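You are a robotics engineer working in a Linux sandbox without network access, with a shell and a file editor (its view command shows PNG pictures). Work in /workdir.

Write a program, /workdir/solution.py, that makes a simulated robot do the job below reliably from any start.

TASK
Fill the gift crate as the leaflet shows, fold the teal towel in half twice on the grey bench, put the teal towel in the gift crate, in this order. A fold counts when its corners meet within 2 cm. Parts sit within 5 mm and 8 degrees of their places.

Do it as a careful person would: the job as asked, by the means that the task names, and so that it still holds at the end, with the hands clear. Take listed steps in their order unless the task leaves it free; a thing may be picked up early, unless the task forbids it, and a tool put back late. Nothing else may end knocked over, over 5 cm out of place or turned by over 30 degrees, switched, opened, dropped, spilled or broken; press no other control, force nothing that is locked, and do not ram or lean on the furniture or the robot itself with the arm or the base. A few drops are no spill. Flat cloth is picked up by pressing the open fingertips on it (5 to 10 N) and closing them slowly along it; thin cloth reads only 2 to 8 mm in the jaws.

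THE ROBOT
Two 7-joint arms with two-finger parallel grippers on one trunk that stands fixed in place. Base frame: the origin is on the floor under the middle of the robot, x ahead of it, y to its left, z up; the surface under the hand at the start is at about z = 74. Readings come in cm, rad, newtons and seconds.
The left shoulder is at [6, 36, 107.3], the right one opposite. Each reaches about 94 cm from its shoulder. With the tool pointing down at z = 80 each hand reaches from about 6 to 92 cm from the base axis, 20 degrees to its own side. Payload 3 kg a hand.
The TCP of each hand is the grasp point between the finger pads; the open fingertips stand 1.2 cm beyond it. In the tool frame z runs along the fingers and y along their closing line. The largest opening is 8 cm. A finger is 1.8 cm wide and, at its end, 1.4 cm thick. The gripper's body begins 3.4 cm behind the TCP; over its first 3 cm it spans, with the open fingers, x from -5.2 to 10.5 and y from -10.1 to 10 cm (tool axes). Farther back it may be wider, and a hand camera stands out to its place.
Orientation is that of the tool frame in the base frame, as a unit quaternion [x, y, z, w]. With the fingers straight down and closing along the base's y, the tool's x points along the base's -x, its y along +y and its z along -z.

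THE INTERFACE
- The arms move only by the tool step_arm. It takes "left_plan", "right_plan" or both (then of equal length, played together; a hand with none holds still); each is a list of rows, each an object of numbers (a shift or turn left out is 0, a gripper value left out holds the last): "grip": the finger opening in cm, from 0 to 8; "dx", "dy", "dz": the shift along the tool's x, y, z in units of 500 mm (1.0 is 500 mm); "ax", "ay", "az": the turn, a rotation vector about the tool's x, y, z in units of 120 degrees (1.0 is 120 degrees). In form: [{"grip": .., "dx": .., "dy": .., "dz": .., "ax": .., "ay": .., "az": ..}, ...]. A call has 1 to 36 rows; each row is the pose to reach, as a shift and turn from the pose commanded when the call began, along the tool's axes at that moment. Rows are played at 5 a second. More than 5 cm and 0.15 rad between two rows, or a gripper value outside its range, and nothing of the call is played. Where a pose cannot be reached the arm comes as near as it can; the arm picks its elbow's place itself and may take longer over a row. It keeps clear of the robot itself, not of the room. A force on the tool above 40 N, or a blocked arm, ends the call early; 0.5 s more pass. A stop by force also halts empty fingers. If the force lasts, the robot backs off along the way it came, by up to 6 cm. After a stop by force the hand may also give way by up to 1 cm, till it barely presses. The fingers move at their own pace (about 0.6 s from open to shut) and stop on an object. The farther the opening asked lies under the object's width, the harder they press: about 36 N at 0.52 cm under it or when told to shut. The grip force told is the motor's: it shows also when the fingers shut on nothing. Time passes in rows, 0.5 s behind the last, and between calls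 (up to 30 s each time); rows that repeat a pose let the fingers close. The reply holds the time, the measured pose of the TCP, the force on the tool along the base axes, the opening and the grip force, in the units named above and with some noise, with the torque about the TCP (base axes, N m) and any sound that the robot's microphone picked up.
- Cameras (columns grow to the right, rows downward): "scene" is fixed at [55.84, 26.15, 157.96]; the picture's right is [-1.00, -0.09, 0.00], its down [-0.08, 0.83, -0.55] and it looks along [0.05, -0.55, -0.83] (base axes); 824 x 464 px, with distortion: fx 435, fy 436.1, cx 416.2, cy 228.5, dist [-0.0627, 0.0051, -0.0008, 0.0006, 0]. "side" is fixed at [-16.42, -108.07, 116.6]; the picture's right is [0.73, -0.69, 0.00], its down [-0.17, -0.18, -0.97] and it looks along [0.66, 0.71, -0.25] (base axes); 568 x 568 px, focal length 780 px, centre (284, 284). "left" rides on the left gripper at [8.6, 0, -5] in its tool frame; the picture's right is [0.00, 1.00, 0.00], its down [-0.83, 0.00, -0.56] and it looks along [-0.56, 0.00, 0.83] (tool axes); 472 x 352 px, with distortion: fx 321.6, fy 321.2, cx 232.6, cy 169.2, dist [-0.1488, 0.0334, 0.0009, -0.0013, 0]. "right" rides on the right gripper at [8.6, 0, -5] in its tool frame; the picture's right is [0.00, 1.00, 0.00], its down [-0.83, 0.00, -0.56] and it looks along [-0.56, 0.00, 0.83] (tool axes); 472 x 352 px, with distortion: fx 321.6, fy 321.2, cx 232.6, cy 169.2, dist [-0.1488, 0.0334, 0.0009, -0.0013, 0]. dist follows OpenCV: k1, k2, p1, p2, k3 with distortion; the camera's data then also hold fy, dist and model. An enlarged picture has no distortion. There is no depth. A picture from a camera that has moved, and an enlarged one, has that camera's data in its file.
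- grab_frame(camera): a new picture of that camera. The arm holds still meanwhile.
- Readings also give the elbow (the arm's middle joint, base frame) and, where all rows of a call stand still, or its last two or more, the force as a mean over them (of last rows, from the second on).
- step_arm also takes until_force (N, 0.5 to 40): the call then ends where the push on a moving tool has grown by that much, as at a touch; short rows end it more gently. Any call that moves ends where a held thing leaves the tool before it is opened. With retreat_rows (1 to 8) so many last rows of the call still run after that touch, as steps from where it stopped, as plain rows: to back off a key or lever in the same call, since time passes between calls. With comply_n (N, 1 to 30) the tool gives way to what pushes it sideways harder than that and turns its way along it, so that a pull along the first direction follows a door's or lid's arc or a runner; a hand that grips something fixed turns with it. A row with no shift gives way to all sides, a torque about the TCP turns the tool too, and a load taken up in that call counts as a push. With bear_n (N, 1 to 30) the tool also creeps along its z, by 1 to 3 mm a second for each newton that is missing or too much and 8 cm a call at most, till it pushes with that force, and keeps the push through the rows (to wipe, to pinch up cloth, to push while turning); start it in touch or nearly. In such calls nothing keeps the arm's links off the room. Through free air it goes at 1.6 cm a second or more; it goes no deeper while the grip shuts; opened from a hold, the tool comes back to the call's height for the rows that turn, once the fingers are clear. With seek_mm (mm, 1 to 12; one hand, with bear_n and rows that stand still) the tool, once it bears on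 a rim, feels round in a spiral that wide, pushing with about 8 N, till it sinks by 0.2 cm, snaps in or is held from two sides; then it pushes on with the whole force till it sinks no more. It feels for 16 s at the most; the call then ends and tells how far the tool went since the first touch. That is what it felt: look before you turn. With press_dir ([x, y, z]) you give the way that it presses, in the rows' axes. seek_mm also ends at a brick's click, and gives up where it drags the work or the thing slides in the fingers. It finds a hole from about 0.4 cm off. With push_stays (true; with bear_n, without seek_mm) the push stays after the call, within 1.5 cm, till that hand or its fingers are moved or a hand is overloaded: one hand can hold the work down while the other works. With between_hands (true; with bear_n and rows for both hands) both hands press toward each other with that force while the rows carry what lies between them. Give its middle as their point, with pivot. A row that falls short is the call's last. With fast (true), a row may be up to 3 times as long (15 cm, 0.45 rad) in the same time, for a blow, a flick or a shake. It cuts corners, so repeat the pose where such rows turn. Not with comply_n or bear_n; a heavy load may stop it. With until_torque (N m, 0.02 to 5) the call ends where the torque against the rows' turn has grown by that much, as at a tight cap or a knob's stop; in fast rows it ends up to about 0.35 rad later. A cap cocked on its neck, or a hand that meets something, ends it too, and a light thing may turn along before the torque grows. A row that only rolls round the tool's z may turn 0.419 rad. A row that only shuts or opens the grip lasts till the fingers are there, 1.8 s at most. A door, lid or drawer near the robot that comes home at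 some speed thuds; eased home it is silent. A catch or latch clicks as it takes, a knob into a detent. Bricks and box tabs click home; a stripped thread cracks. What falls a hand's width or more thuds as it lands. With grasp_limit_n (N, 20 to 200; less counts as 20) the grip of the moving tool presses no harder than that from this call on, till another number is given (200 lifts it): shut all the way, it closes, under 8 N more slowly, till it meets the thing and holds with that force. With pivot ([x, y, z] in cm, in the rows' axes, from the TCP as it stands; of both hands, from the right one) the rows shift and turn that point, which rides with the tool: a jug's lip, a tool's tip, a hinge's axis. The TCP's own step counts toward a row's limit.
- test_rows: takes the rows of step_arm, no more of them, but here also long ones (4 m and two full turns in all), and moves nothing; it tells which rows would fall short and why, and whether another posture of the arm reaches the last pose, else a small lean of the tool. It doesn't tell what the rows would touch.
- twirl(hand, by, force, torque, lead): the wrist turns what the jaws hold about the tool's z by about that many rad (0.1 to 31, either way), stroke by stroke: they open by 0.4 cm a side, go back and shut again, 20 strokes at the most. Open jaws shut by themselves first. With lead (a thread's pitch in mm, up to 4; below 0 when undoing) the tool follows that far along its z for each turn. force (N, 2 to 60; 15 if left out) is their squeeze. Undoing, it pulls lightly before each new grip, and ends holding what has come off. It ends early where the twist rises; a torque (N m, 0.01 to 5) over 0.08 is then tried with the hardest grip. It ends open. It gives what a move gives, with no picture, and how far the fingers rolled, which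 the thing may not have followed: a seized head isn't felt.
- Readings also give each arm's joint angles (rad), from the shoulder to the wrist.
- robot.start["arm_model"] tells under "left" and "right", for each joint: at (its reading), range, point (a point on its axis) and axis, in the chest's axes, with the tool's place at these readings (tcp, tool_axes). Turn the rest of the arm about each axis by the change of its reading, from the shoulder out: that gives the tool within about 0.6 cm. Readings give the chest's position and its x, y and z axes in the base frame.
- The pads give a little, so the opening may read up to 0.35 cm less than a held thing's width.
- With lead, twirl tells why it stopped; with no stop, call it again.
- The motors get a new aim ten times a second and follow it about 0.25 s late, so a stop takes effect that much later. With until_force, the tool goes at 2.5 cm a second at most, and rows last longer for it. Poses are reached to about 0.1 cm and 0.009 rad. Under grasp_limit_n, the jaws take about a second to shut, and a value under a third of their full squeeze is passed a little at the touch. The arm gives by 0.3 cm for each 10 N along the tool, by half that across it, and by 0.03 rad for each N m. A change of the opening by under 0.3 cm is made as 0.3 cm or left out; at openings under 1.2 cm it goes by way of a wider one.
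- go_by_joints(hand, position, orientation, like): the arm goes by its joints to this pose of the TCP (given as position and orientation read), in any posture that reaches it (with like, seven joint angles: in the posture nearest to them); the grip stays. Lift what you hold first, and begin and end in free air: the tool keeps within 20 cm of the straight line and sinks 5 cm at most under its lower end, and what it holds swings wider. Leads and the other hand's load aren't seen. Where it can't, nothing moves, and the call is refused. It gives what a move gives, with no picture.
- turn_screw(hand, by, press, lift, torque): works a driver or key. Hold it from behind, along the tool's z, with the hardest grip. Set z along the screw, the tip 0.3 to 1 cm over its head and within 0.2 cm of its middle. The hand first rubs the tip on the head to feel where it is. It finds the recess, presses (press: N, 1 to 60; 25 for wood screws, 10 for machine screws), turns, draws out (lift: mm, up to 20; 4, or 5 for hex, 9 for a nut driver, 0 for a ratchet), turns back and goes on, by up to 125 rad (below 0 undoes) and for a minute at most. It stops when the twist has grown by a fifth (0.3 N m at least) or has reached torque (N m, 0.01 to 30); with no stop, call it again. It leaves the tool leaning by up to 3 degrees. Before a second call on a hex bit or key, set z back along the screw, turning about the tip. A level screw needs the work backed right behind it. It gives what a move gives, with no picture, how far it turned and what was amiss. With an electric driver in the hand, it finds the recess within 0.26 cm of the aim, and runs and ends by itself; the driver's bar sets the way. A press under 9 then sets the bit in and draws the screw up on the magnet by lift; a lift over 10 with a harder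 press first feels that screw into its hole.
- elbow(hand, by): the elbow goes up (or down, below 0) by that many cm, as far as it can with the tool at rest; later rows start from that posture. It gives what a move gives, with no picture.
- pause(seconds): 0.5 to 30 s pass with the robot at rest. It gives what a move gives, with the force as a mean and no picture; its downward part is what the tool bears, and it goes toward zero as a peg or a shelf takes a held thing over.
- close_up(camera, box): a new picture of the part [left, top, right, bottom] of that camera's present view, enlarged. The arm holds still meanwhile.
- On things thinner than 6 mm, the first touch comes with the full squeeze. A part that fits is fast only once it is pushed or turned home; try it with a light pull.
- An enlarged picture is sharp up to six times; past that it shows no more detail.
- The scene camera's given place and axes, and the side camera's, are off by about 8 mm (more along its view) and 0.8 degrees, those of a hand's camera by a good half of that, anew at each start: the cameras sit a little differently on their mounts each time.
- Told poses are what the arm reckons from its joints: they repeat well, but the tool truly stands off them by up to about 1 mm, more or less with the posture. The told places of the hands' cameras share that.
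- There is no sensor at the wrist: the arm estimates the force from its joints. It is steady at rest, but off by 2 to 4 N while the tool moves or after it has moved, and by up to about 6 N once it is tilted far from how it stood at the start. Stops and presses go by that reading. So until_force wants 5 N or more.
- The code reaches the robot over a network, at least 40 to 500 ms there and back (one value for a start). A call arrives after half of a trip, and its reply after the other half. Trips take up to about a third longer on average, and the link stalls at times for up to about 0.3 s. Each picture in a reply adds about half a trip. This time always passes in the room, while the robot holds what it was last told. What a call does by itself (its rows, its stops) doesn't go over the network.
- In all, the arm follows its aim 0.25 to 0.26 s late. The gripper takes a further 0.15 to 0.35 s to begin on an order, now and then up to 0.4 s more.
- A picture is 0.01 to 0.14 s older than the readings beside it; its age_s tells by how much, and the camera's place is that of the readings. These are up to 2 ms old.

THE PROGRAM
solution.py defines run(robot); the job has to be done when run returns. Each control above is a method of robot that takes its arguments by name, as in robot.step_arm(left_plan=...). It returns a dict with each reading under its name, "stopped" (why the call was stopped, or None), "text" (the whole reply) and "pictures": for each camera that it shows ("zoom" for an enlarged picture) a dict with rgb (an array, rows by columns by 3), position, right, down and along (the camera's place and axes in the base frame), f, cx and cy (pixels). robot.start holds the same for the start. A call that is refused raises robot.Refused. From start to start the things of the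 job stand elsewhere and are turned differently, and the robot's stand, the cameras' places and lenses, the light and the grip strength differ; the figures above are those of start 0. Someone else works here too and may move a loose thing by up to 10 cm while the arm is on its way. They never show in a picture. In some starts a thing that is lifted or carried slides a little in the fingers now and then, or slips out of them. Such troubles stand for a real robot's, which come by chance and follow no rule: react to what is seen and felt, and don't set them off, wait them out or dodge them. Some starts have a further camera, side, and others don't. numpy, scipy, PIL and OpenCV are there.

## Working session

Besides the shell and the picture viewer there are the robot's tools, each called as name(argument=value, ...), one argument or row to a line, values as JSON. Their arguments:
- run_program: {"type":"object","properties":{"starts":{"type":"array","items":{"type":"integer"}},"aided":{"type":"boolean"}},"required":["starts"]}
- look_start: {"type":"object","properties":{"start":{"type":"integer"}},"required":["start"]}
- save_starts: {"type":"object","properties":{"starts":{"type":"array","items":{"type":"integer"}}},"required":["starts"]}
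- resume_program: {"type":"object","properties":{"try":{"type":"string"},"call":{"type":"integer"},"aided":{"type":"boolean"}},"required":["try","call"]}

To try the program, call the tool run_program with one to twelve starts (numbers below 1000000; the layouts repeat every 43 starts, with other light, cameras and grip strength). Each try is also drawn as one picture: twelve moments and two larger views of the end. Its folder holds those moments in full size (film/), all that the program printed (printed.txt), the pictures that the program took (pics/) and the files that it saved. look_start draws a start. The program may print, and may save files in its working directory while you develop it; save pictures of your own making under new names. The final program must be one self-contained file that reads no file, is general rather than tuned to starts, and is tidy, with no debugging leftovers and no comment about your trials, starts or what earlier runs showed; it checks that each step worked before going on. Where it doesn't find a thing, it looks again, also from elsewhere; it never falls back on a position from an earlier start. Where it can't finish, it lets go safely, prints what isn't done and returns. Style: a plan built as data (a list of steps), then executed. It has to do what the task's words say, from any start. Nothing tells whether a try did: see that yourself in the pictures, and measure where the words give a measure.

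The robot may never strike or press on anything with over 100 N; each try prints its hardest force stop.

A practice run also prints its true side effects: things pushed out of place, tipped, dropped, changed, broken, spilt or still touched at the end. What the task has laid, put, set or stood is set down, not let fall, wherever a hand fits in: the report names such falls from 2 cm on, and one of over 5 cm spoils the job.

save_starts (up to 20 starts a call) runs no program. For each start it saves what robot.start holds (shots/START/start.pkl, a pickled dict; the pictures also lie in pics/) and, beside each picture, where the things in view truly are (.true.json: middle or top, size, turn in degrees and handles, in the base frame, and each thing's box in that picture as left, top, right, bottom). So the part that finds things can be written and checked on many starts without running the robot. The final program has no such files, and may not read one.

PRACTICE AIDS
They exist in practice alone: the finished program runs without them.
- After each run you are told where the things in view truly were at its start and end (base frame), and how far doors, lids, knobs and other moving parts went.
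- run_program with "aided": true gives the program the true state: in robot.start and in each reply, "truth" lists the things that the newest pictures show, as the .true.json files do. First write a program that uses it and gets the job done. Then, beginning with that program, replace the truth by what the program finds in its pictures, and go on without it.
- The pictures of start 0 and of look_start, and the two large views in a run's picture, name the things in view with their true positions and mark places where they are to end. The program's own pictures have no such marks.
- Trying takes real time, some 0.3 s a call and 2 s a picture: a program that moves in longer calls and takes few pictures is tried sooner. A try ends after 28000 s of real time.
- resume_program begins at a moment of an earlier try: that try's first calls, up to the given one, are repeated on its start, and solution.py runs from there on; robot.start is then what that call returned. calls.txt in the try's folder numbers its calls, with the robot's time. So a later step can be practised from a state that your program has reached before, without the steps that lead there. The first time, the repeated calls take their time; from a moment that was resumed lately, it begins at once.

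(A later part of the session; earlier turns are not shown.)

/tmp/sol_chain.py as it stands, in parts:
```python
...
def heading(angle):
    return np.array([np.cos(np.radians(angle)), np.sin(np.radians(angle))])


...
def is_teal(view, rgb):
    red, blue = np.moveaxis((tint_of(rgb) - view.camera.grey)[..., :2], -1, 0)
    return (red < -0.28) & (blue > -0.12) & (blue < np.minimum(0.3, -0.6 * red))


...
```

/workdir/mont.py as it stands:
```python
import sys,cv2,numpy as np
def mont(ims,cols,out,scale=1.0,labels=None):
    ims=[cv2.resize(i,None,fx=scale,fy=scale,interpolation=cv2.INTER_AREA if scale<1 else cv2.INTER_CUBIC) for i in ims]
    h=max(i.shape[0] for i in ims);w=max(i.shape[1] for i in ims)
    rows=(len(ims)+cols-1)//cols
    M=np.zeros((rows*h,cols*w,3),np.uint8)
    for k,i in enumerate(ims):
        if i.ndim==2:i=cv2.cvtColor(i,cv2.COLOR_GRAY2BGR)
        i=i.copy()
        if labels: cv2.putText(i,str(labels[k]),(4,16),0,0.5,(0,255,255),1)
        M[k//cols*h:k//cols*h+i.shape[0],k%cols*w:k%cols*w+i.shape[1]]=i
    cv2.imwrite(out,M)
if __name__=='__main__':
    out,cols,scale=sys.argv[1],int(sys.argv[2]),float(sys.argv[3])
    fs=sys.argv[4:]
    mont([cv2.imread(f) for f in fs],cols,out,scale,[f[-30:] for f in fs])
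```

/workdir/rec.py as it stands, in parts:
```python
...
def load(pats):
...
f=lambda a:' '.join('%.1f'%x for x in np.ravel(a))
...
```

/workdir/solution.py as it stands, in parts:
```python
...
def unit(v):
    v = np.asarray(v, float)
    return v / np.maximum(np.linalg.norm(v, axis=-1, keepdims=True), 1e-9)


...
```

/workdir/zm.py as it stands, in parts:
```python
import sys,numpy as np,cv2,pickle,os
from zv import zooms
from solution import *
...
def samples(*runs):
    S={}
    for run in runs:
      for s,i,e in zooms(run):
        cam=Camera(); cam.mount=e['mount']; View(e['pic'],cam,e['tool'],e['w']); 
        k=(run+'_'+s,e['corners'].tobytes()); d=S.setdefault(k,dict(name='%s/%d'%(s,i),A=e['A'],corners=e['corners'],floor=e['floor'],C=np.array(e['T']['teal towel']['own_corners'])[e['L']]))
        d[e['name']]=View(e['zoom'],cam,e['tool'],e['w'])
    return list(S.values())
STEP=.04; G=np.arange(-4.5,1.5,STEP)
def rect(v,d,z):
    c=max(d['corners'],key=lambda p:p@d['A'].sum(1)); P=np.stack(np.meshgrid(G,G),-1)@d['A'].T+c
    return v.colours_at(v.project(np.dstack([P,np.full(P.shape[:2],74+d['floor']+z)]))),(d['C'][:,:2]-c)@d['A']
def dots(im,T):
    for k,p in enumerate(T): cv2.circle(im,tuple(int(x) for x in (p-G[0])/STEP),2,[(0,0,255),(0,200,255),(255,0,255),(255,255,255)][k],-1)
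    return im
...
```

View /workdir/v/a.png

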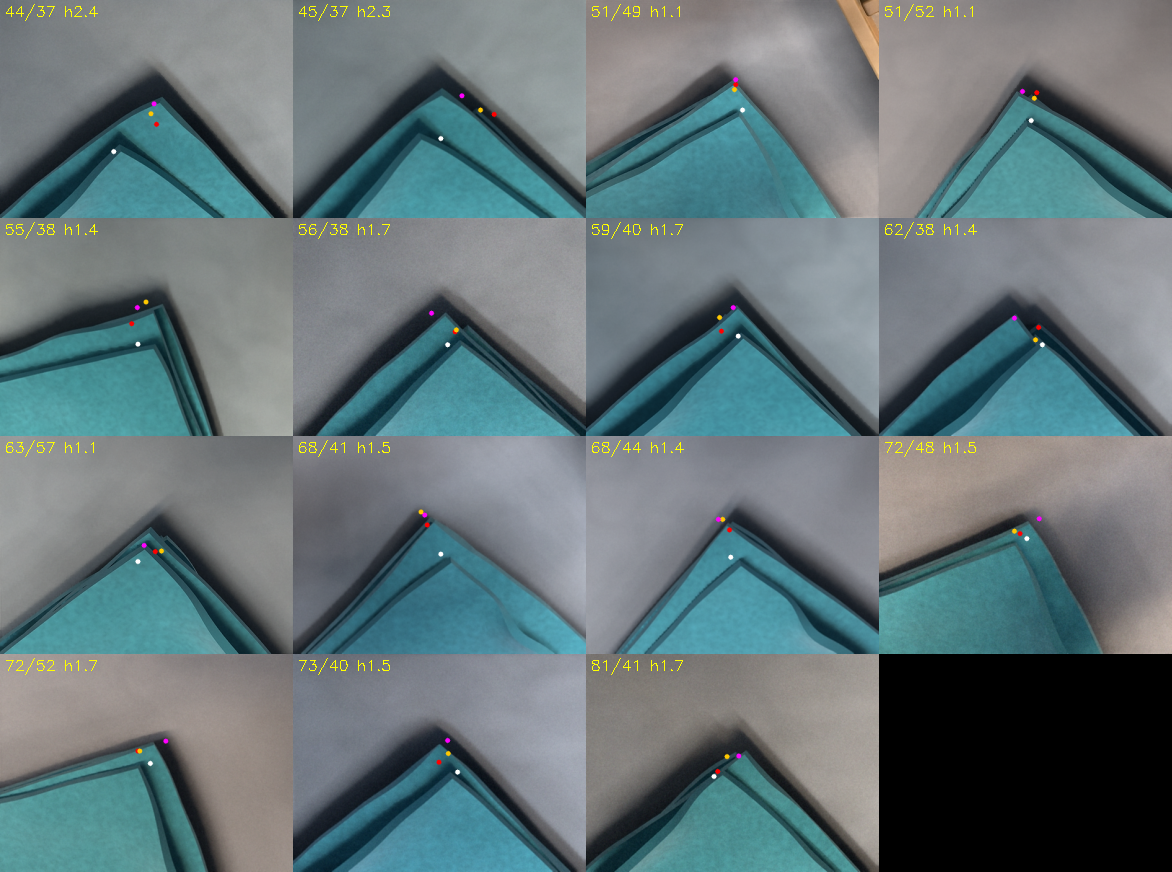

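```bash
cd /workdir && sed -i 's/^from zv import zooms$/import zv/; s/in zooms(run)/in zv.zooms(run)/' zm.py && python zm.py
```

```text
Traceback (most recent call last):
  File "/workdir/zm.py", line 23, in <module>
    rgb,T=rect(d['diag'],d,2.); x=cv2.GaussianBlur(np.log(rgb+8),(0,0),1.)
               ~^^^^^^^^
KeyError: 'diag'
```

View /workdir/v/a.png

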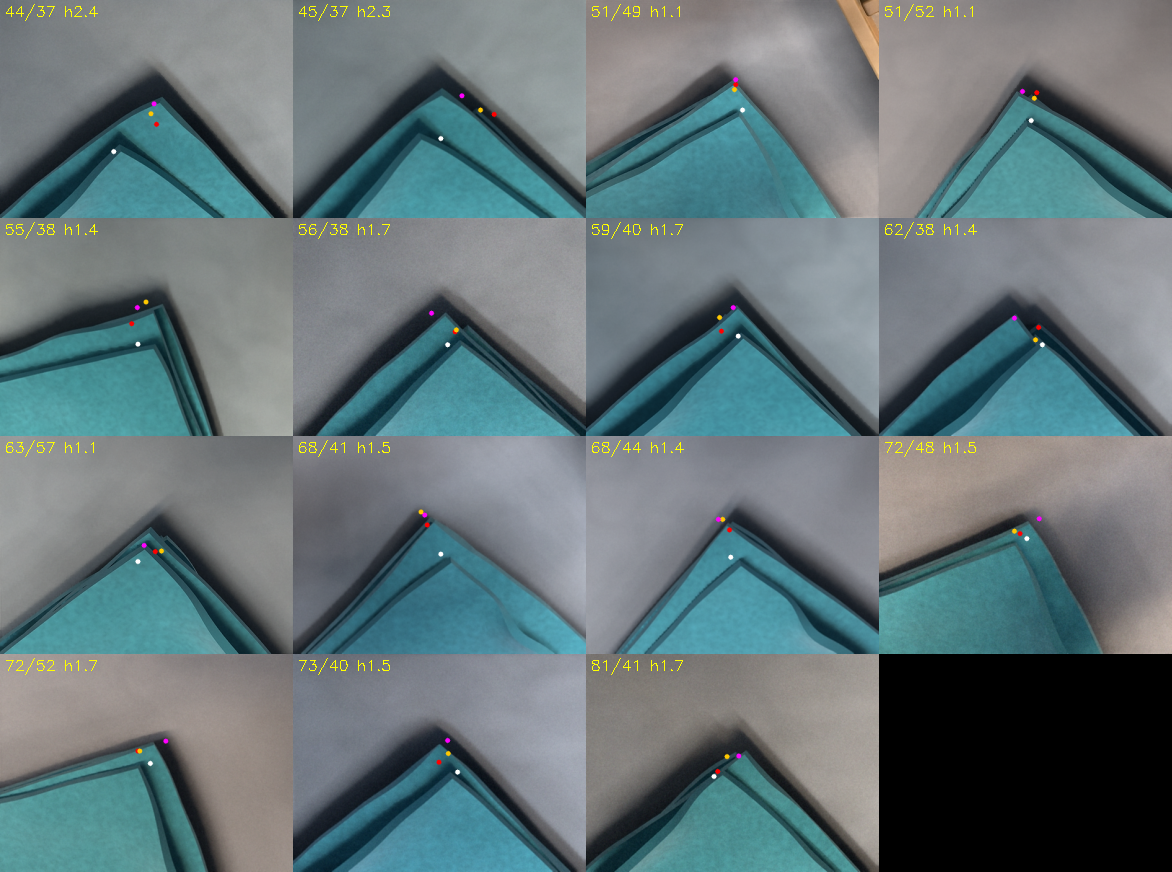

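```bash
cd /workdir && sed -i "s/    return list(S.values())/    return [d for d in S.values() if 'diag' in d and 'top' in d]/" zm.py && python zm.py && echo ok
```

```text
ok
```

View /workdir/v/a.png

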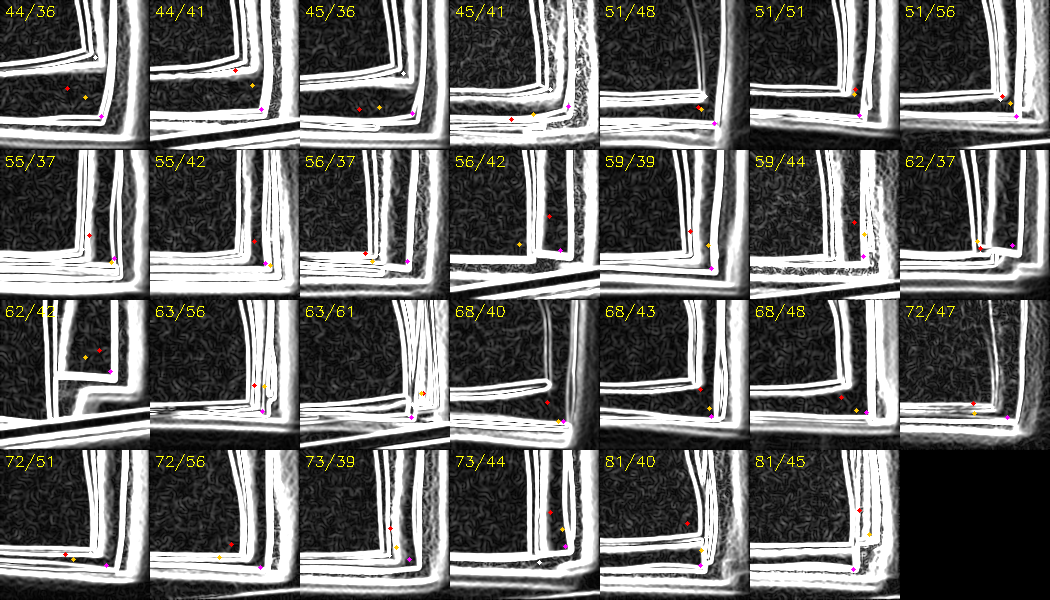

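```bash
cd /workdir && cat > zm2.py <<'E'
from zm import *
XY=np.stack(np.meshgrid(G,G),-1)
def part(mask):
    mask=cv2.morphologyEx(mask.astype(np.uint8),cv2.MORPH_OPEN,np.ones((4,4)))
    lab=cv2.connectedComponents(mask,connectivity=4)[1]; k=np.bincount(lab[:20,:20].ravel(),minlength=2)[1:].argmax()+1
    return XY[lab==k]
def tip(P,ang): return P[(P@heading(ang)).argmax()] if len(P) else np.full(2,np.nan)
def face(v,d,z):
    rgb,T=rect(v,d,z); x=cv2.GaussianBlur(np.log(rgb+8),(0,0),1.)
    g=np.sqrt((cv2.Sobel(x,-1,1,0)**2+cv2.Sobel(x,-1,0,1)**2).mean(-1))/8
    return part(g<max(.014,3*np.median(g[:25,:25])))
def teal(v,d,z): return part(is_teal(v,rect(v,d,z)[0]))
if __name__=='__main__':
  E=[];ims=[];lab=[]
  for d in samples(*sys.argv[1:]):
    T=rect(d['diag'],d,2)[1]; h=np.linalg.norm(T[:,None]-T,axis=2).max()
    p4=tip(face(d['diag'],d,2.),45); O=teal(d['top'],d,1.1); po=[tip(O,a) for a in (20,70)]
    p1=tip(teal(d['low'],d,.1),45) if 'low' in d and not d['floor'] else np.full(2,np.nan)
    to=[tip(T,a) for a in (20,70)]; P=np.array([p4,*po,p1]); he=np.nanmax(np.linalg.norm(P[:,None]-P,axis=2))
    print(d['name'],'CR' if d['floor'] else '  ','h %.1f est %.1f'%(h,he),'e4',p4-T[3],'z%.1f'%(d['C'][3,2]-74-d['floor']),'eo',po[0]-to[0],po[1]-to[1],'e1',p1-T[0])
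    if 'low' in d and not d['floor']:
        rgb=rect(d['low'],d,.1)[0]; im=np.clip(rgb[...,::-1]*2.5,0,255).astype(np.uint8).copy(); m=is_teal(d['low'],rgb); im[cv2.morphologyEx(m.astype(np.uint8),cv2.MORPH_GRADIENT,np.ones((2,2)))>0]=(0,255,0); ims.append(dots(im,T)); lab.append(d['name'])
  mont(ims,5,'v/a.png',1.4,lab)
E
python zm2.py 071
```

```text
44/36    h 2.4 est 3.1 e4 [-0.58 -0.36] z2.6 eo [0.1  0.12] [0.02 0.2 ] e1 [0.19 0.01]
44/41 CR h 1.9 est 2.6 e4 [-0.64 -0.53] z2.7 eo [0.2  0.02] [0.12 0.14] e1 [nan nan]
45/36    h 2.3 est 2.3 e4 [-0.57 -0.4 ] z2.6 eo [ 0.07 -0.01] [0.03 0.07] e1 [0.01 0.18]
45/41 CR h 2.4 est 1.7 e4 [-0.59 -0.29] z2.6 eo [0.06 0.02] [-0.02  0.1 ] e1 [nan nan]
51/48    h 1.1 est 0.1 e4 [0.34 0.93] z2.2 eo [ 0.05 -0.03] [ 0.05 -0.03] e1 [nan nan]
51/51    h 1.1 est 1.5 e4 [-0.31 -0.33] z2.3 eo [ 0.04 -0.  ] [ 0.04 -0.  ] e1 [-0.01  0.03]
51/56 CR h 0.9 est 1.5 e4 [-0.36 -0.46] z2.3 eo [ 0.08 -0.09] [ 0.04 -0.01] e1 [nan nan]
55/37    h 1.4 est 1.7 e4 [-0.34 -0.08] z2.1 eo [0.02 0.15] [-0.06  0.2 ] e1 [0.48 0.9 ]
55/42 CR h 1.2 est 1.6 e4 [-0.33 -0.22] z2.2 eo [ 0.06 -0.01] [ 0.06 -0.01] e1 [nan nan]
56/37    h 1.7 est 1.8 e4 [-0.49 -0.15] z2.2 eo [0.1 0.2] [0.06 0.24] e1 [ 0.67 -0.55]
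56/42 CR h 1.9 est 1.7 e4 [-0.14 -0.23] z1.9 eo [ 0.25 -0.08] [ 0.21 -0.04] e1 [nan nan]
59/39    h 1.7 est 1.6 e4 [-0.5  -0.38] z2.3 eo [-0.05  0.07] [-0.13  0.15] e1 [0.14 0.11]
59/44 CR h 1.6 est 1.7 e4 [-0.53 -0.22] z2.4 eo [ 0.09 -0.03] [0.05 0.01] e1 [nan nan]
62/37    h 1.4 est 1.8 e4 [-0.39 -0.16] z2.1 eo [0.16 0.19] [0.12 0.23] e1 [0.02 0.  ]
62/42 CR h 3.3 est 3.4 e4 [-0.14  0.07] z1.5 eo [ 0.24 -0.03] [0.06 0.15] e1 [nan nan]
63/56    h 1.1 est 1.0 e4 [-0.31 -0.49] z2.4 eo [0.1  0.02] [0.1  0.02] e1 [0.09 0.09]
63/61 CR h 1.1 est 1.1 e4 [-0.41 -0.48] z2.5 eo [0.01 0.01] [-0.01  0.05] e1 [nan nan]
68/40    h 1.5 est 2.0 e4 [-0.16 -0.37] z2.2 eo [0.11 0.06] [0.07 0.14] e1 [nan nan]
68/43    h 1.4 est 1.9 e4 [-0.36 -0.36] z2.2 eo [ 0.07 -0.07] [ 0.07 -0.07] e1 [0.03 0.13]
68/48 CR h 1.4 est 2.1 e4 [-0.49 -0.23] z2.2 eo [0.16 0.08] [0.12 0.12] e1 [nan nan]
72/47    h 1.5 est 1.4 e4 [-0.07 -0.26] z1.9 eo [0.15 0.08] [0.11 0.12] e1 [ 0.56 -0.32]
72/51    h 1.7 est 1.1 e4 [-0.08 -0.29] z2.0 eo [ 0.1  -0.17] [ 0.06 -0.09] e1 [ 0.92 -0.41]
72/56 CR h 1.7 est 1.0 e4 [-0.14 -0.3 ] z1.9 eo [-0.04 -0.08] [-0.04 -0.08] e1 [nan nan]
73/39    h 1.5 est 1.4 e4 [-0.42 -0.27] z2.4 eo [0.13 0.07] [0.01 0.19] e1 [0.11 0.4 ]
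73/44 CR h 2.0 est 1.7 e4 [-0.49 -0.45] z2.3 eo [ 0.12 -0.06] [-0.09 -0.13] e1 [nan nan]
81/40    h 1.7 est 1.6 e4 [-0.36 -0.23] z2.4 eo [0.19 0.09] [0.15 0.13] e1 [-0.15  0.45]
81/45 CR h 2.4 est 1.5 e4 [-0.29 -0.41] z2.1 eo [ 0.05 -0.19] [ 0.07 -0.17] e1 [nan nan]
```

```bash
cd /workdir && cat > sums.py <<'E'
import sys,glob,pickle,numpy as np
from solution import *
from rec import f
rows=[]
for d in sorted(sum([glob.glob('runs/%s*'%p) for p in sys.argv[1:]],[])):
    L=pickle.load(open(d+'/log.pkl','rb'))
    for e in L:
        if e.get('layers')!=4: continue
        C=np.array(e['T']['teal towel']['own_corners']); o=e['outline']
        if np.linalg.norm((C[:,None]-C)[...,:2],axis=2).max()>4: continue
        z=np.argsort(C[:,2]); c=C[z,:2]; mid=o.mean(0); R=cv2.boxPoints(cv2.minAreaRect(o.astype(np.float32))).astype(float)
        k=np.linalg.norm(R-c.mean(0),axis=1).argmax(); ax=[unit(R[(k+s)%4]-R[k]) for s in (1,-1)]
        # lines through the two crease sides
        q=(o-R[k])@np.array(ax).T; D=[]
        for j in (0,1):
            m=(q[:,j]>2)&(q[:,j]<12.5)&(q[:,1-j]<3); p=np.polyfit(q[m,j],q[m,1-j],1); cc=(c-R[k])@np.array(ax).T; D.append(cc[:,1-j]-np.polyval(p,cc[:,j]))
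        i1,i4=z[0],z[3]
        print(d[5:8],d.split('start')[1].ljust(2),'C' if C[z[0],2]>74.7 else 'b',z,f(D[0]),'|',f(D[1]),'| 14 %.1f %.1f  23 %.1f %.1f  12 %.1f %.1f  34 %.1f %.1f'%tuple(D[j][list(p)].sum() for p in ((0,3),(1,2),(0,1),(2,3)) for j in (0,1)))
E
python sums.py 071 | cut -c1-130
```

```text
071 44 b [1 0 3 2] 13.3 14.0 14.6 14.4 | 14.5 14.9 15.6 13.2 | 14 27.7 27.7  23 28.6 30.5  12 27.3 29.4  34 29.0 28.9
071 44 C [1 0 3 2] 13.4 14.1 14.4 14.0 | 14.0 14.7 15.7 14.0 | 14 27.4 28.0  23 28.5 30.4  12 27.5 28.7  34 28.4 29.7
071 45 b [1 0 3 2] 13.2 14.0 15.3 14.9 | 14.5 14.4 14.6 13.0 | 14 28.1 27.4  23 29.4 29.0  12 27.3 28.8  34 30.2 27.6
071 45 C [1 0 3 2] 12.0 12.9 14.3 13.6 | 15.0 14.8 14.5 13.8 | 14 25.6 28.8  23 27.2 29.3  12 24.9 29.8  34 28.0 28.3
071 51 b [0 1 2 3] 14.6 14.7 15.3 14.2 | 14.1 14.2 14.8 14.4 | 14 28.8 28.6  23 29.9 29.0  12 29.3 28.4  34 29.4 29.2
071 51 b [0 1 2 3] 13.5 13.7 14.5 13.6 | 14.4 14.4 14.6 14.0 | 14 27.1 28.4  23 28.1 29.0  12 27.1 28.8  34 28.1 28.6
071 51 C [0 1 2 3] 13.9 14.2 14.7 14.0 | 14.0 14.3 14.6 13.9 | 14 27.9 28.0  23 28.8 28.9  12 28.1 28.4  34 28.7 28.5
071 55 b [3 2 1 0] 14.5 15.4 15.6 14.3 | 13.5 14.5 14.3 14.0 | 14 28.8 27.5  23 31.0 28.8  12 29.9 28.0  34 29.8 28.4
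071 55 C [3 2 1 0] 14.1 14.8 14.6 13.6 | 13.7 14.6 14.5 14.2 | 14 27.8 27.9  23 29.3 29.2  12 28.9 28.3  34 28.2 28.7
071 56 b [1 0 3 2] 13.6 13.9 15.3 14.2 | 14.3 14.6 14.5 14.3 | 14 27.8 28.6  23 29.2 29.1  12 27.5 28.9  34 29.5 28.8
071 56 C [1 0 3 2] 13.9 12.7 14.3 13.1 | 14.1 15.1 15.4 15.8 | 14 27.0 29.8  23 27.0 30.5  12 26.6 29.2  34 27.4 31.2
071 59 b [1 0 3 2] 14.2 14.9 15.1 14.3 | 13.9 14.5 15.4 15.0 | 14 28.6 28.8  23 30.0 29.9  12 29.1 28.4  34 29.4 30.4
071 59 C [1 0 3 2] 14.3 14.7 14.7 13.6 | 14.0 14.5 15.4 15.4 | 14 27.9 29.4  23 29.4 29.9  12 29.0 28.5  34 28.2 30.8
071 62 b [1 0 3 2] 14.1 14.0 15.4 14.1 | 14.3 14.0 14.1 14.5 | 14 28.2 28.8  23 29.4 28.1  12 28.1 28.3  34 29.5 28.6
071 62 C [1 0 3 2] 14.3 13.8 14.8 12.3 | 14.2 14.4 15.1 16.7 | 14 26.7 30.9  23 28.5 29.6  12 28.1 28.7  34 27.1 31.8
071 63 b [2 1 0 3] 14.7 14.8 15.7 15.3 | 14.3 14.6 15.0 14.7 | 14 30.0 29.0  23 30.4 29.6  12 29.5 29.0  34 30.9 29.7
071 63 b [2 1 0 3] 13.5 13.5 14.5 14.4 | 14.2 14.6 14.5 14.1 | 14 27.8 28.3  23 28.0 29.1  12 27.0 28.8  34 28.9 28.6
071 63 C [2 1 0 3] 13.9 13.9 14.8 14.3 | 14.1 14.0 13.6 13.6 | 14 28.2 27.7  23 28.7 27.6  12 27.7 28.1  34 29.1 27.2
071 68 b [2 3 0 1] 14.0 14.8 14.8 13.4 | 14.6 15.1 15.3 14.7 | 14 27.5 29.3  23 29.6 30.4  12 28.8 29.7  34 28.2 30.0
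071 68 b [2 3 0 1] 13.6 14.3 14.6 13.5 | 14.3 14.7 14.8 14.0 | 14 27.0 28.3  23 29.0 29.5  12 27.9 29.0  34 28.1 28.8
071 68 C [2 3 0 1] 14.0 14.5 14.7 13.5 | 13.9 14.5 14.9 14.0 | 14 27.5 27.8  23 29.2 29.3  12 28.6 28.3  34 28.2 28.8
071 72 b [3 0 1 2] 14.4 14.8 15.0 14.6 | 13.5 13.5 14.8 14.2 | 14 29.0 27.7  23 29.7 28.4  12 29.1 27.0  34 29.6 29.1
071 72 b [3 0 1 2] 14.1 14.3 14.5 14.0 | 13.0 13.3 14.6 14.0 | 14 28.2 27.0  23 28.8 28.0  12 28.4 26.4  34 28.5 28.7
071 72 C [3 0 1 2] 13.9 14.5 14.8 14.5 | 13.5 13.0 14.6 13.9 | 14 28.4 27.4  23 29.3 27.7  12 28.4 26.5  34 29.3 28.6
071 73 b [1 0 3 2] 14.3 14.6 15.1 14.3 | 13.8 14.6 15.1 14.9 | 14 28.7 28.8  23 29.7 29.8  12 28.9 28.5  34 29.5 30.1
071 73 C [1 0 3 2] 14.2 14.6 14.7 13.7 | 14.2 14.9 15.6 16.1 | 14 27.9 30.3  23 29.4 30.5  12 28.8 29.1  34 28.4 31.7
071 81 b [2 1 0 3] 13.7 14.2 14.1 14.4 | 13.6 14.6 15.2 14.1 | 14 28.1 27.7  23 28.3 29.9  12 27.9 28.2  34 28.5 29.4
071 81 C [2 1 0 3] 13.7 14.1 13.3 13.5 | 14.0 15.0 16.3 15.6 | 14 27.2 29.6  23 27.4 31.3  12 27.8 28.9  34 26.9 31.9
```

```bash
cd /workdir && cat src/c_arms.py; sed -n 1,150p src/d_world.py
```

```text
# ---------------------------------------------------------------- the arms

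ROW_SHIFT, ROW_TURN, MOST_ROWS = 4.0, 0.13, 36
WRIST_MIDDLE, WRIST_RANGE = {"left": -45.0, "right": 45.0}, 160.0
UPPER_ARM, FOREARM, TRUNK = 32.66, 39.28, 14.5
HAND_POINTS = np.array([(0, 0, -24), (0, 0, -19), (0, 0, -13), (0, -6, -7), (0, 6, -7), (6.5, 0, -7.5)])
SAFE_Z = BENCH_Z + 17.0                     # an empty hand clears everything from here up


def azimuth(hand, position):
    return bearing(np.asarray(position)[:2] - SHOULDER[hand][:2])


def twist(hand, tools):
    """The yaw of the tool poses, counted from the direction in which the arm reaches."""
    way, axes = tools[..., :2, 3] - SHOULDER[hand][:2], tools[..., :3, :3] @ FINGERS_DOWN
    yaw = np.arctan2(axes[..., 1, 0] - axes[..., 0, 1], axes[..., 0, 0] + axes[..., 1, 1])
    return wrap(np.degrees(yaw - np.arctan2(way[..., 1], way[..., 0])) - WRIST_MIDDLE[hand]) + WRIST_MIDDLE[hand]


def wrist(hand, tools):
    """Where the wrist is for the tool poses: it stands off the tool's axis toward the shoulder."""
    fingers = tools[..., :3, 2]
    flange = tools[..., :3, 3] - 20.7 * fingers
    way = flange - SHOULDER[hand]
    return flange - 8.8 * unit(way - (way * fingers).sum(-1, keepdims=True) * fingers)


def spare_reach(hand, tools):
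    """How much farther the arm could stretch or bend at the tool poses; below 0 it cannot get there.

    A wrist that is nearly straight cannot lean the hand sideways without rolling over.
    """
    way, fingers = wrist(hand, tools) - SHOULDER[hand], tools[..., :3, 2]
    span, level = np.linalg.norm(way, axis=-1), way[..., :2]
    forearm = np.arctan2(-way[..., 2], np.linalg.norm(level, axis=-1)) + np.arccos(
        np.minimum((span ** 2 + FOREARM ** 2 - UPPER_ARM ** 2) / (2 * span * FOREARM), 1))
    bend = np.degrees(np.arctan2(-fingers[..., 2], (fingers[..., :2] * unit(level)).sum(-1)) - forearm)
    sideways = np.degrees(np.abs((fingers[..., 1::-1] * (1, -1) * unit(level)).sum(-1)))
    past = np.clip(-unit(level) @ SHOULDER[hand][:2], 0, np.linalg.norm(level, axis=-1))[..., None] * unit(level)
    spare = np.min([UPPER_ARM + FOREARM - span, span - 19.0, (bend - 0.6 * sideways + 6) / 3,
                    np.linalg.norm(SHOULDER[hand][:2] + past, axis=-1) - TRUNK], axis=0)
    return np.where(np.abs(twist(hand, tools) - WRIST_MIDDLE[hand]) < WRIST_RANGE, spare, -10.0)


def skeleton(hand, tools):
    """Points along the forearm, the wrist and the hand at the tool poses, with the elbow at its highest."""
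    joint = wrist(hand, tools)
    span = np.linalg.norm(joint - SHOULDER[hand], axis=-1, keepdims=True)
    way = (joint - SHOULDER[hand]) / span
    along = np.minimum((span ** 2 + UPPER_ARM ** 2 - FOREARM ** 2) / (2 * span), UPPER_ARM)
    elbow = SHOULDER[hand] + along * way + np.sqrt(UPPER_ARM ** 2 - along ** 2) * unit(UP - way[:, 2:] * way)
    forearm = np.linspace(elbow, joint, 7, axis=1)
    return np.concatenate([forearm, apply_each(tools, HAND_POINTS)], axis=1)


def arm_gaps(tools):
    """How far the arms keep apart, for each pair of the left and the right hand's tool poses."""
    a, b = (skeleton(hand, tools[hand]) for hand in HANDS)
    squares = (a ** 2).sum(-1)[:, :, None, None] + (b ** 2).sum(-1) - 2 * np.tensordot(a, b, (2, 2))
    return np.sqrt(np.maximum(squares.min((1, 3)), 0)) - 10.0


def coordinates(hand, tool):
    """Position, lean as a rotation vector, and yaw on the side that the wrist can turn to."""
    axis = np.cross(-UP, tool[:3, 2])
    lean = unit(axis) * np.arctan2(length(axis), -tool[2, 2])
    return np.r_[tool[:3, 3], lean, azimuth(hand, tool[:3, 3]) + twist(hand, tool)]


def between(hand, start, goal, count):
    """So many poses on the way to the goal, which is the last."""
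    steps = np.linspace(coordinates(hand, start), coordinates(hand, goal), count + 1)[1:]
    return [pose(x[:3], spin(x[3:6]) @ tool_axes(x[6])) for x in steps]


def row_count(hand, start, goal, shift, turn):
    step = coordinates(hand, goal) - coordinates(hand, start)
    swing = np.hypot(length(step[3:6]), np.radians(step[6]))
    return max(1, int(np.ceil(max(length(step[:3]) / shift, swing / turn))))


def viewpoint(hand, target, distance, turn=0.0, steepest=-20):
    """A tool pose from which the hand's camera sees the target, as steeply as the reach allows."""
    frames = []
    for pitch in (*range(steepest, 31, 10), *range(steepest - 10, -41, -10)):
        axes = tool_axes(azimuth(hand, target) + turn, pitch)
        frame = pose(target - axes @ (unit([-0.48, 0, 0.88]) * distance + LENS), axes)
        frames.append(at_height(frame, max(frame[2, 3], SAFE_Z + 3)))
    return max(frames, key=lambda frame: min(spare_reach(hand, frame), 2.5))


class Arms:
    """Moves the hands along lists of (pose, opening) and keeps the newest readings."""

    def __init__(self, robot):
        self.robot, self.readings = robot, dict(robot.start)

    def call(self, control, **arguments):
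        reply = getattr(self.robot, control)(**arguments)
        self.readings.update(reply)
        return reply

    def pose(self, hand):
        axes = Rotation.from_quat(self.readings[hand + "_orientation"]).as_matrix()
        return pose(self.readings[hand + "_position"], axes)

    def width(self, hand):
        return self.readings[hand + "_width"]

    def force(self, hand):
        return np.array(self.readings[hand + "_wrist_force"])

    @staticmethod
    def rows(start, path):
        rows, turn = [], np.zeros(3)
        for frame, opening in path:
            step = invert(start) @ frame
            short = spin_vector(step[:3, :3])
            turn = min(short, short - 2 * np.pi * unit(short), key=lambda vector: length(vector - turn))
            numbers = np.r_[step[:3, 3] / 50, turn / np.radians(120)]
            row = dict(zip(("dx", "dy", "dz", "ax", "ay", "az"), numbers.tolist()))
            if opening is not None:
                row["grip"] = float(np.clip(opening, 0, 8))
            rows.append(row)
        return rows

    def paths(self, goals, opening=None, shift=ROW_SHIFT, turn=ROW_TURN):
        """Cuts the hands' equally long lists of goals into short rows that run in step."""
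        paths = {hand: [] for hand in goals}
        for leg in range(len(next(iter(goals.values())))):
            ends = {hand: (frames[leg - 1] if leg else self.pose(hand), frames[leg]) for hand, frames in goals.items()}
            count = max(row_count(hand, *pair, shift, turn) for hand, pair in ends.items())
            for hand, pair in ends.items():
                paths[hand] += [(frame, opening) for frame in between(hand, *pair, count)]
        return paths

    def play(self, paths, starts=None, **options):
        """Returns None if all rows were played, else why not."""
        starts = starts or {hand: self.pose(hand) for hand in paths}
        for first in range(0, len(next(iter(paths.values()))), MOST_ROWS):
            part = {hand: path[first:first + MOST_ROWS] for hand, path in paths.items()}
            plans = {hand + "_plan": self.rows(starts[hand], path) for hand, path in part.items()}
            reply = self.call("step_arm", **plans, **options)
            if reply["stopped"] or "out of reach" in reply["text"]:
                return reply["stopped"] or "out of reach"
            starts = {hand: path[-1][0] for hand, path in part.items()}
        return None

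    def move(self, hand, *frames, opening=None, shift=ROW_SHIFT, **options):
        return self.play(self.paths({hand: frames}, opening, shift), **options)

    def can_reach(self, goals):
        paths = self.paths(goals, shift=40.0, turn=1.2)
        reply = self.robot.test_rows(**{hand + "_plan": self.rows(self.pose(hand), path)
                                        for hand, path in paths.items()})
        return not any("fall short" in key for key in reply)

    def route(self, hand, goal, z=SAFE_Z, start=None):
        """Up, across and down."""
        start = self.pose(hand) if start is None else start
        rise = [at_height(start, z)] if start[2, 3] < z - 0.5 else []
        over = [at_height(goal, z)] if goal[2, 3] < z - 0.5 else []
        return rise + over + [goal]

    def travel(self, hand, goal, opening=None, z=SAFE_Z):
        """Takes the empty hand to a pose in free air; returns whether it got there."""
        for stuck in (False, True):
            if self.pose(hand)[2, 3] < z - 3:
                self.move(hand, at_height(self.pose(hand), z))
            if stuck or self.is_wound(hand):
                self.unwind(hand)
            if self.move(hand, *self.route(hand, goal, z), opening=opening) != "out of reach":
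                break
        return length(self.pose(hand)[:3, 3] - goal[:3, 3]) < 1.0

    def is_wound(self, hand):
        joints = self.readings[hand + "_joint angles"]
        return abs(joints[2]) > 0.35 or abs(joints[4]) > 1.3

    def unwind(self, hand):
        """Brings an elbow that has swung aside, or a wrist that has rolled over, back to the usual posture."""
        self.raise_elbow(hand)
        tool = self.pose(hand)
        way, turn = azimuth(hand, tool[:3, 3]), np.clip(twist(hand, tool) - WRIST_MIDDLE[hand], -130, 130)
        place = SHOULDER[hand][:2] + np.clip(length((tool[:3, 3] - SHOULDER[hand])[:2]), 40, 70) * heading(way)
        easy = pose((*place, max(tool[2, 3], SAFE_Z + 9)), tool_axes(way + WRIST_MIDDLE[hand] + turn))
        if tool[2, 3] < SAFE_Z + 8:
            self.move(hand, easy)
        with suppress(self.robot.Refused):
            self.call("go_by_joints", hand=hand, position=easy[:3, 3].tolist(),
                      orientation=Rotation.from_matrix(easy[:3, :3]).as_quat().tolist(),
                      like=[-SIGN[hand] * np.radians(way), 0.0, 0.0, 2.0, 0.0, 1.0,
                            SIGN[hand] * np.radians(WRIST_MIDDLE[hand] + turn)])

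    def raise_elbow(self, hand):
        """Lifts an elbow that has swung aside while the hand stays where it is."""
        for _ in range(2):
            aside = heading(azimuth(hand, wrist(hand, self.pose(hand))) + 90)
            if abs((self.readings[hand + "_elbow"] - SHOULDER[hand])[:2] @ aside) > 8:
                with suppress(self.robot.Refused):
                    self.call("elbow", hand=hand, by=10)

    def grip(self, hand, opening):
        self.play({hand: [(self.pose(hand), opening)]})


def other(hand):
    return HANDS[1 - HANDS.index(hand)]


# ---------------------------------------------------------------- what stands where

SEARCH_LEVELS = (0.0, HOLDER_FLOOR, 1.0, HOLDER_TOP, INSERT_TOP)


class World:
    """The things on the bench as they were last seen, and the ways of looking for them."""

    def __init__(self, arms):
        self.arms, self.cameras = arms, {hand: Camera() for hand in HANDS}
        self.crate, self.holder = make_crate(), make_holder()
        self.parts = {name: Body(name, part.solids) for name, part in PARTS.items()}
        self.packed, self.misses, self.packer, self.just_found = set(), [], None, None
        self.front = self.site = self.towel_spot = self.skew = None
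        self.open_sides = {}                # for each fold, the way from its crease to the edges that it has brought together

    def bodies(self, but=None):
        things = (self.crate, self.holder, *self.parts.values())
        return [body for body in things if body.pose is not None and not (but and body.name == but.name)]

    def bench(self):
        """A frame under the crate's middle whose x points to the back of the bench."""
        yaw, place = yaw_of(self.crate.pose), self.crate.pose[:3, 3]
        yaw += 180 * (abs(wrap(yaw - bearing(place))) > 90)
        if self.holder.pose is not None:
            yaw += wrap(yaw_of(self.holder.pose) - yaw, 180) / 2
        return standing(place, BENCH_Z, yaw)

    def leaflet(self):
        """A leaning board in front of where the leaflet stands, behind the crate and the holder."""
        bench = self.bench()
        back = max(apply(invert(bench) @ body.pose, [(-end, 0, 0), (end, 0, 0)])[:, 0].max()
                   for body, end in ((self.crate, 17.3), (self.holder, 16.0)) if body.pose is not None)
        board = box((0, 20), (-62, 28), (0, 33), "bench")
        return Body("leaflet", [board], bench @ pose((back + 3.0, 0, 0), about("y", 36)))

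    def on_bench(self, origin, rays):
        """Which rays meet the part of the bench where the job's things can be."""
        hits = origin + rays * (BENCH_Z - origin[2]) / np.minimum(rays[:, 2:], -1e-3)
        x, y, _ = apply(invert(self.bench()), hits).T
        return (np.abs(x) < 34) & (np.abs(y) < 65)

    def seat(self, part):
        return self.crate.pose @ pose(PARTS[part.name].seat)

    def is_seated(self, part):
        off = invert(self.seat(part)) @ part.pose
        turned = 0 if part.round else abs(wrap(yaw_of(off), 180))
        return length(off[:2, 3]) < 0.6 and abs(off[2, 3]) < 0.45 and max(tilt_of(off), turned) < 7

    def note(self, part):
        """Parts in their places ride with the crate from now on."""
        self.packed.discard(part.name)
        if self.is_seated(part):
            self.packed.add(part.name)
            part.pose = self.seat(part)

    def put_crate(self, frame):
        self.crate.pose = frame
        for name in self.packed:
            self.parts[name].pose = self.seat(self.parts[name])

    def parking(self, hand):
        place = (46, min(self.crate.pose[1, 3] + 52, 46), 111) if hand == "left" else (42, -56, 111)
        return pose(place, tool_axes(0))

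    def park(self, hand):
        """Takes the open hand up and out of the other's way."""
        if length((self.arms.pose(hand) - self.parking(hand))[:3, 3]) > 3:
            self.arms.travel(hand, self.parking(hand), 8)
            if self.arms.is_wound(hand):
                self.arms.unwind(hand)

    # ------------------------------------------------------------ looking

    def look(self, hand):
        picture = self.arms.call("grab_frame", camera=hand)["pictures"][hand]
        return View(picture, self.cameras[hand], self.arms.pose(hand), self.arms.width(hand))

    def look_around(self, hand, target, distance, turns, steepest=-20):
        views = []
        for turn in turns:
            self.arms.travel(hand, viewpoint(hand, target, distance, turn, steepest))
            views.append(self.look(hand))
        return views

    def survey(self):
        """Finds the crate, the holder and the parts."""
        for reach, side, pitch in ((44, 22, -8), (46, 16, 15), (34, 30, -20)):
            views = []
            for hand, y in zip(HANDS, (side, -side)):
                self.arms.travel(hand, pose((reach, y, 114), tool_axes(0, pitch)), 8)
                views.append(self.look(hand))
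            if self.find_crate(views):
                middle = apply(self.bench(), (0, -11, 0))
                self.packer = min(HANDS, key=lambda hand: length(middle - SHOULDER[hand]))
                self.park(other(self.packer))
                if self.calibrate(self.packer, views):
                    break
        else:
            raise Failed("the crate was not found")
        self.take_stock()

    def find_crate(self, views):
        found = search(self.crate, views, [], lambda origin, rays: 1, [0.0], False)
        if found and found[0][1] > 50 * len(views):
            self.put_crate(found[0][0])
            return True
        return False

    def calibrate(self, hand, earlier=()):
        """Learns how the hand's camera sits on its mount from views of the crate."""
        camera, middle = self.cameras[hand], self.crate.pose[:3, 3] + UP * 3
        turns = (-65, 0, 65) if hand == self.packer else SIGN[hand] * np.array((-70, -25, 20))
        views = self.look_around(hand, middle, 38, turns)
        views += self.look_around(hand, apply(self.bench(), (0, -16, 4)), 42, (35, -35)) * (hand == self.packer)
        earlier = [view for view in earlier if view.camera is camera]
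        for chosen in (views + earlier, views):
            camera.mount = np.zeros(6)
            share = align(self.crate, chosen, self.bodies(self.crate), freedom(self.crate.pose),
                          (2, 1, 0.5, 0.25, 0.25), camera)
            self.put_crate(self.crate.pose)
            camera.calibrated = share > 0.65
            if camera.calibrated or not self.find_crate(views):
                break
        return camera.calibrated

    def follow_crate(self, views):
        """Brings the crate's pose up to date if it is near where it was."""
        crate = self.crate.at(self.crate.pose)
        share = align(crate, views, self.bodies(crate), freedom(crate.pose, slide=0.5, turn=0.03))
        if share > 0.4:
            self.put_crate(crate.pose)
        return share > 0.4

    def relocate_crate(self, hand):
        for distance, turns in ((40, (-30, 30)), (52, (-50, 0, 50))):
            views = self.look_around(hand, self.crate.pose[:3, 3], distance, turns)
            if self.follow_crate(views) or (self.find_crate(views) and self.follow_crate(views)):
                return views
        raise Failed("the crate was not found again")

    def find_holder(self, views):
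        """Tries the poses that pairs of parts in their pockets would give the holder."""
        loose = [part for part in self.parts.values() if part.pose is not None and part.name not in self.packed]
        stock = np.array([(*PARTS[part.name].stock, 0) for part in loose])
        seen = np.array([(*part.pose[:2, 3], BENCH_Z) for part in loose])
        guesses = []
        for a, b in combinations(range(len(loose)), 2):
            axes = about("z", bearing(seen[b] - seen[a]) - bearing(stock[b] - stock[a]))
```

```bash
cd /workdir && grep -h STOP runs/071*/trace.txt | cut -c1-330; grep -n "class Relief" -A48 src/*.py | cut -d- -f3- | head -70
```

```text
181|379   STOP ['pinch'] stopped in row 7 (right hand): the force on the tool passed its limit at 40 N (the readings are from after the ([61.11, 25.2, 75.52], [30.51, 32.31, 128.62], [-0.7, -1.2, 5.0]) ([55.24, 1.91, 75.17], [28.1, -20.12, 125.41], [-1.1, -1.3, 0.3])
185|387   STOP ['pinch'] stopped in row 6 (right hand): the force on the tool passed its limit at 40 N (the readings are from after the ([60.56, 25.25, 75.58], [30.38, 32.5, 128.82], [-0.9, -0.3, 3.9]) ([55.73, 1.72, 75.26], [28.7, -20.7, 125.1], [0.1, -1.0, -0.4])
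59|119   STOP ['pinch'] stopped in row 4 (left hand): the force on the tool passed its limit at 40 N (the readings are from after the  ([54.05, 30.99, 75.35], [27.79, 32.01, 131.29], [-2.5, 1.0, 0.9]) ([50.06, 12.8, 76.14], [30.0, -20.0, 122.72], [1.0, -1.2, 5.5])
63|126   STOP ['pinch'] stopped in row 7 (left hand): the force on the tool passed its limit at 40 N (the readings are from after the  ([54.61, 30.74, 75.26], [28.13, 31.71, 131.0], [-1.8, -2.5, 4.7]) ([50.47, 12.75, 76.27], [30.3, -20.4, 122.49], [-2.2, 1.4, 3.5])
57|142   STOP ['pinch'] stopped in row 4 (left hand): the force on the tool passed its limit at 40 N (the readings are from after the  ([55.05, 30.8, 75.29], [28.39, 33.41, 130.91], [0.6, -2.4, -0.7]) ([53.53, 11.81, 76.12], [29.2, -18.6, 122.4], [0.8, 0.4, 2.7])
61|151   STOP ['pinch'] stopped in row 3 (left hand): the force on the tool passed its limit at 40 N (the readings are from after the  ([54.71, 30.8, 75.23], [28.31, 33.51, 131.0], [-0.2, -3.2, -0.8]) ([53.1, 12.05, 76.16], [29.3, -18.71, 122.3], [-2.5, 2.5, 3.7])
77|190   STOP ['pinch'] stopped in row 5 (left hand): the force on the tool passed its limit at 40 N (the readings are from after the  ([54.91, 30.4, 75.27], [28.41, 33.39, 131.01], [-0.8, -3.8, -1.6]) ([54.28, 11.69, 76.11], [30.89, -20.3, 121.4], [-1.0, 1.4, 2.8])
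81|198   STOP ['pinch'] stopped in row 3 (left hand): the force on the tool passed its limit at 40 N (the readings are from after the  ([54.41, 30.44, 75.24], [28.3, 33.58, 131.09], [0.5, -2.6, 1.2]) ([53.8, 11.82, 76.13], [31.1, -20.6, 121.51], [-0.9, 2.3, 4.2])
59|118   STOP ['pinch'] stopped in row 8 (left hand): the force on the tool passed its limit at 40 N (the readings are from after the  ([56.85, 30.39, 75.33], [28.99, 33.89, 130.41], [-1.8, 0.9, -0.8]) ([53.29, 12.96, 76.1], [30.69, -19.72, 121.19], [2.5, -0.5, 3.1])
63|126   STOP ['pinch'] stopped in row 8 (left hand): the force on the tool passed its limit at 40 N (the readings are from after the  ([56.58, 30.43, 75.25], [29.11, 33.99, 130.31], [-5.5, 0.3, 3.1]) ([53.35, 12.87, 76.1], [31.1, -20.11, 121.0], [2.1, -2.0, 5.6])
src/e_pack.py:11:class Relief:
    """The heights of the things on the bench, widened by several margins."""

    CELL, SPAN, MARGINS = 0.15, 51.0, (1, 3, 6, 40)

    def __init__(self, world, but, aside=-12):
        bodies, centre = [*world.bodies(but), world.leaflet()], apply(world.bench(), (0, aside, 0))
        self.corner = centre[:2] - self.SPAN
        steps = np.arange(0, 2 * self.SPAN, self.CELL)
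        grid = np.stack(np.meshgrid(steps, steps, [BENCH_Z], indexing="ij"), -1).reshape(-1, 3) + (*self.corner, 0)
        eye = np.append(centre[:2], 1e5)
        rays = unit(grid - eye)
        heights = (eye[2] + cast(bodies, eye, rays)[0] * rays[:, 2]).reshape(len(steps), -1).astype(np.float32)
        kernels = [cv2.getStructuringElement(cv2.MORPH_ELLIPSE, (2 * m + 1, 2 * m + 1)) for m in self.MARGINS]
        self.maps = np.array([cv2.dilate(heights, kernel) for kernel in kernels])

    def gaps(self, points, margin):
        """How high the points are above the map with this number."""
        cells = np.clip((points[..., :2] - self.corner) / self.CELL + 0.5, 0, self.maps.shape[1] - 1).astype(np.int32)
        return points[..., 2] - self.maps[margin][cells[..., 0], cells[..., 1]]

    def crowding(self, tools, opening):
        """The cost of how near the hand comes to things at the tool poses."""
        skin = hand_skin(opening)
        points, finger = apply_each(tools, skin), skin[:, 2] > -3.39
        near = self.gaps(points, 1)
        blocked = np.minimum(self.gaps(points[:, finger], 0).min(1), near[:, ~finger].min(1)) < -0.02
        return np.where(blocked, np.inf, 1.0 * (near.min(1) < 0.25) + 0.4 * (self.gaps(points, 2).min(1) < 0.55))


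def faces_of(part):
    """The pairs of faces that the pads can press: frame (closing along y), width, half sizes, cost."""
    (thick, wide, _), tall = part.half, part.height / 2
    if len(part.solids) > 1:
        return [(pose(UP * 3.3), 3.2, 0.25, 3.1, 0.0), (pose(UP * 8.0), 2.2, 0.25, 0.8, 0.3)]
    middle = pose(UP * tall)
    if part.round:
        faces, end = [(middle, 2 * wide, 0.25, tall, 0.0)], (0.8 * wide, 0.8 * wide)
    else:
        faces, end = [(middle, 2 * wide, thick, tall, 0.25 * (thick > 0.5)),
                      (middle @ pose(axes=about("z", 90)), 2 * thick, wide, tall, 1.0 * (thick < 0.5))], (thick, wide)
    if part.height < 7:
        faces += [(middle @ pose(axes=about("x", way)), part.height, *end, 0.0) for way in (-90, 90)]
    return faces


@lru_cache(None)
def grips_of(name):
    """All ways to have the part between the pads; deep holds with much contact are cheap."""
```

```bash
cd /workdir && cat tv.py; for s in 51 59 68 73; do grep -B3 -A3 STOP runs/071_start$s/trace.txt | grep -v STOP | cut -c1-140; echo; done
```

```text
"""tv.py RUN [cols] [size] [indices]: top-down maps of the towel views"""
import sys,glob
from ds import *
def topdown(e,cen,size=240,span=60):
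    v=e['view']; g=(np.arange(size)-size/2)*span/size
    X=np.stack(np.broadcast_arrays(cen[0]-g[:,None],cen[1]-g[None,:],74.5),-1)
    px=v.project(X); im=cv2.remap(bgr(e),px[...,0].astype(np.float32),px[...,1].astype(np.float32),cv2.INTER_LINEAR)
    im=np.clip(im.astype(float)*150/np.median(bgr(e)),0,255).astype(np.uint8)
    to=lambda p:(int((cen[1]-p[1])*size/span+size/2),int((cen[0]-p[0])*size/span+size/2))
    t=e['T'].get('teal towel')
    for i,c in enumerate(t['own_corners']): cv2.circle(im,to(c),3,(0,0,255) if c[2]<74.6 else (0,255,255),-1)
    for p in e.get('pins',[]): cv2.drawMarker(im,to(p),(255,0,255),cv2.MARKER_CROSS,8,2)
    return im
if __name__=='__main__':
    ims=[];lab=[]
    for run in sys.argv[1].split(','):
        L=log(run); cams=views(L)
        for h in HANDS: cams[h].mount=[e for e in L if e['cam']==h][-1]['mount']
        L2=[(i,e) for i,e in enumerate(L) if 'outline' in e and (len(sys.argv)<5 and ('pins' in e or e['layers']>1) or str(i) in sys.argv[4:])]
        for i,e in L2:
            e['view']=View(e['pic'],cams[e['cam']],e['tool'],e['w'])
            ims.append(topdown(e,(e['outline'].max(0)+e['outline'].min(0))/2,int(sys.argv[3]),44)); lab.append('%s:%d'%(run.split('start')[1],i))
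    mont(ims,int(sys.argv[2]),'/workdir/v/a.png',1,lab)
171|360   SHOVED 129/129 [-11.36  -8.49]
176|365 see L1 area 387 [21.79 36.36] gap 12.5 open 0.45 top 77.4 LOG 23
176|365 chose -18.3 (-1, -1, 1.0) [('l', -1, 18, 0, 179), ('r', 1, 24, 0, 179)] 
185|387 pinch [('left', 3.37, 75.58, 0, 0, -89), ('right', 4.64, 75.26, 0, 0, 44)]
193|402 see L1 area 380 [21.89 34.4 ] gap 11.9 open 0.44 top 77.3 LOG 24
193|402 chose -17.3 (-1, 1, 1.0) [('l', 1, 18, 0, 179), ('r', -1, 24, 0, 179)] 

49|98   SHOVED 134/133 [-16.38   6.4 ]
54|104 see L1 area 244 [18.96 22.26] gap 8.3 open 0.29 top 79.1 LOG 18
54|104 chose -13.5 (-1, -1, 1.0) [('l', -1, 12, 0, 181), ('r', 1, 24, 0, 181)] 
63|126 pinch [('left', 3.53, 75.26, 0, 0, -103), ('right', 2.96, 76.27, 0, 0, 24)]
71|141   elbow right
75|147 see L1 area 249 [17.96 24.15] gap 6.7 open 0.3 top 78.8 LOG 19

50|123   q3 left -0.1 ['see_towel'] go ey32 tw43
52|126 see L1 area 231 [18.59 20.82] gap 9.4 open 0.27 top 79.2 LOG 18
52|126 chose -13.1 (-1, -1, 1.0) [('l', -1, 12, 0, 179), ('r', 1, 24, 0, 179)] 
61|151 pinch [('left', 5.05, 75.23, 0, 0, -95), ('right', 4.95, 76.16, 0, 0, 34)]
72|172 see L1 area 236 [18.95 21.01] gap 9.4 open 0.28 top 78.7 LOG 19
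72|172 chose -13.0 (-1, -1, 1.0) [('l', -1, 12, 0, 179), ('r', 1, 24, 0, 179)] 
81|198 pinch [('left', 4.96, 75.24, 0, 0, -92), ('right', 5.01, 76.13, 0, 0, 37)]
92|222 see L1 area 240 [18.96 21.28] gap 9.5 open 0.28 top 78.6 LOG 20
92|222 chose -13.4 (-1, -1, 1.0) [('l', -1, 12, 0, 179), ('r', 1, 24, 0, 179)] 

49|97   SHOVED 151/151 [-26.87   7.95]
54|103 see L1 area 243 [17.4  22.74] gap 6.0 open 0.29 top 79.5 LOG 18
54|103 chose -12.9 (-1, -1, 1.0) [('l', -1, 12, 0, 178), ('r', 1, 24, 0, 178)] 
63|126 pinch [('left', 1.53, 75.25, 0, 0, -99), ('right', 2.46, 76.1, 0, 0, 29)]
74|145 see L1 area 252 [17.49 23.27] gap 6.4 open 0.3 top 78.7 LOG 19
74|145 chose -13.3 (-1, -1, 1.0) [('l', -1, 12, 0, 178), ('r', 1, 24, 0, 178)] 
```

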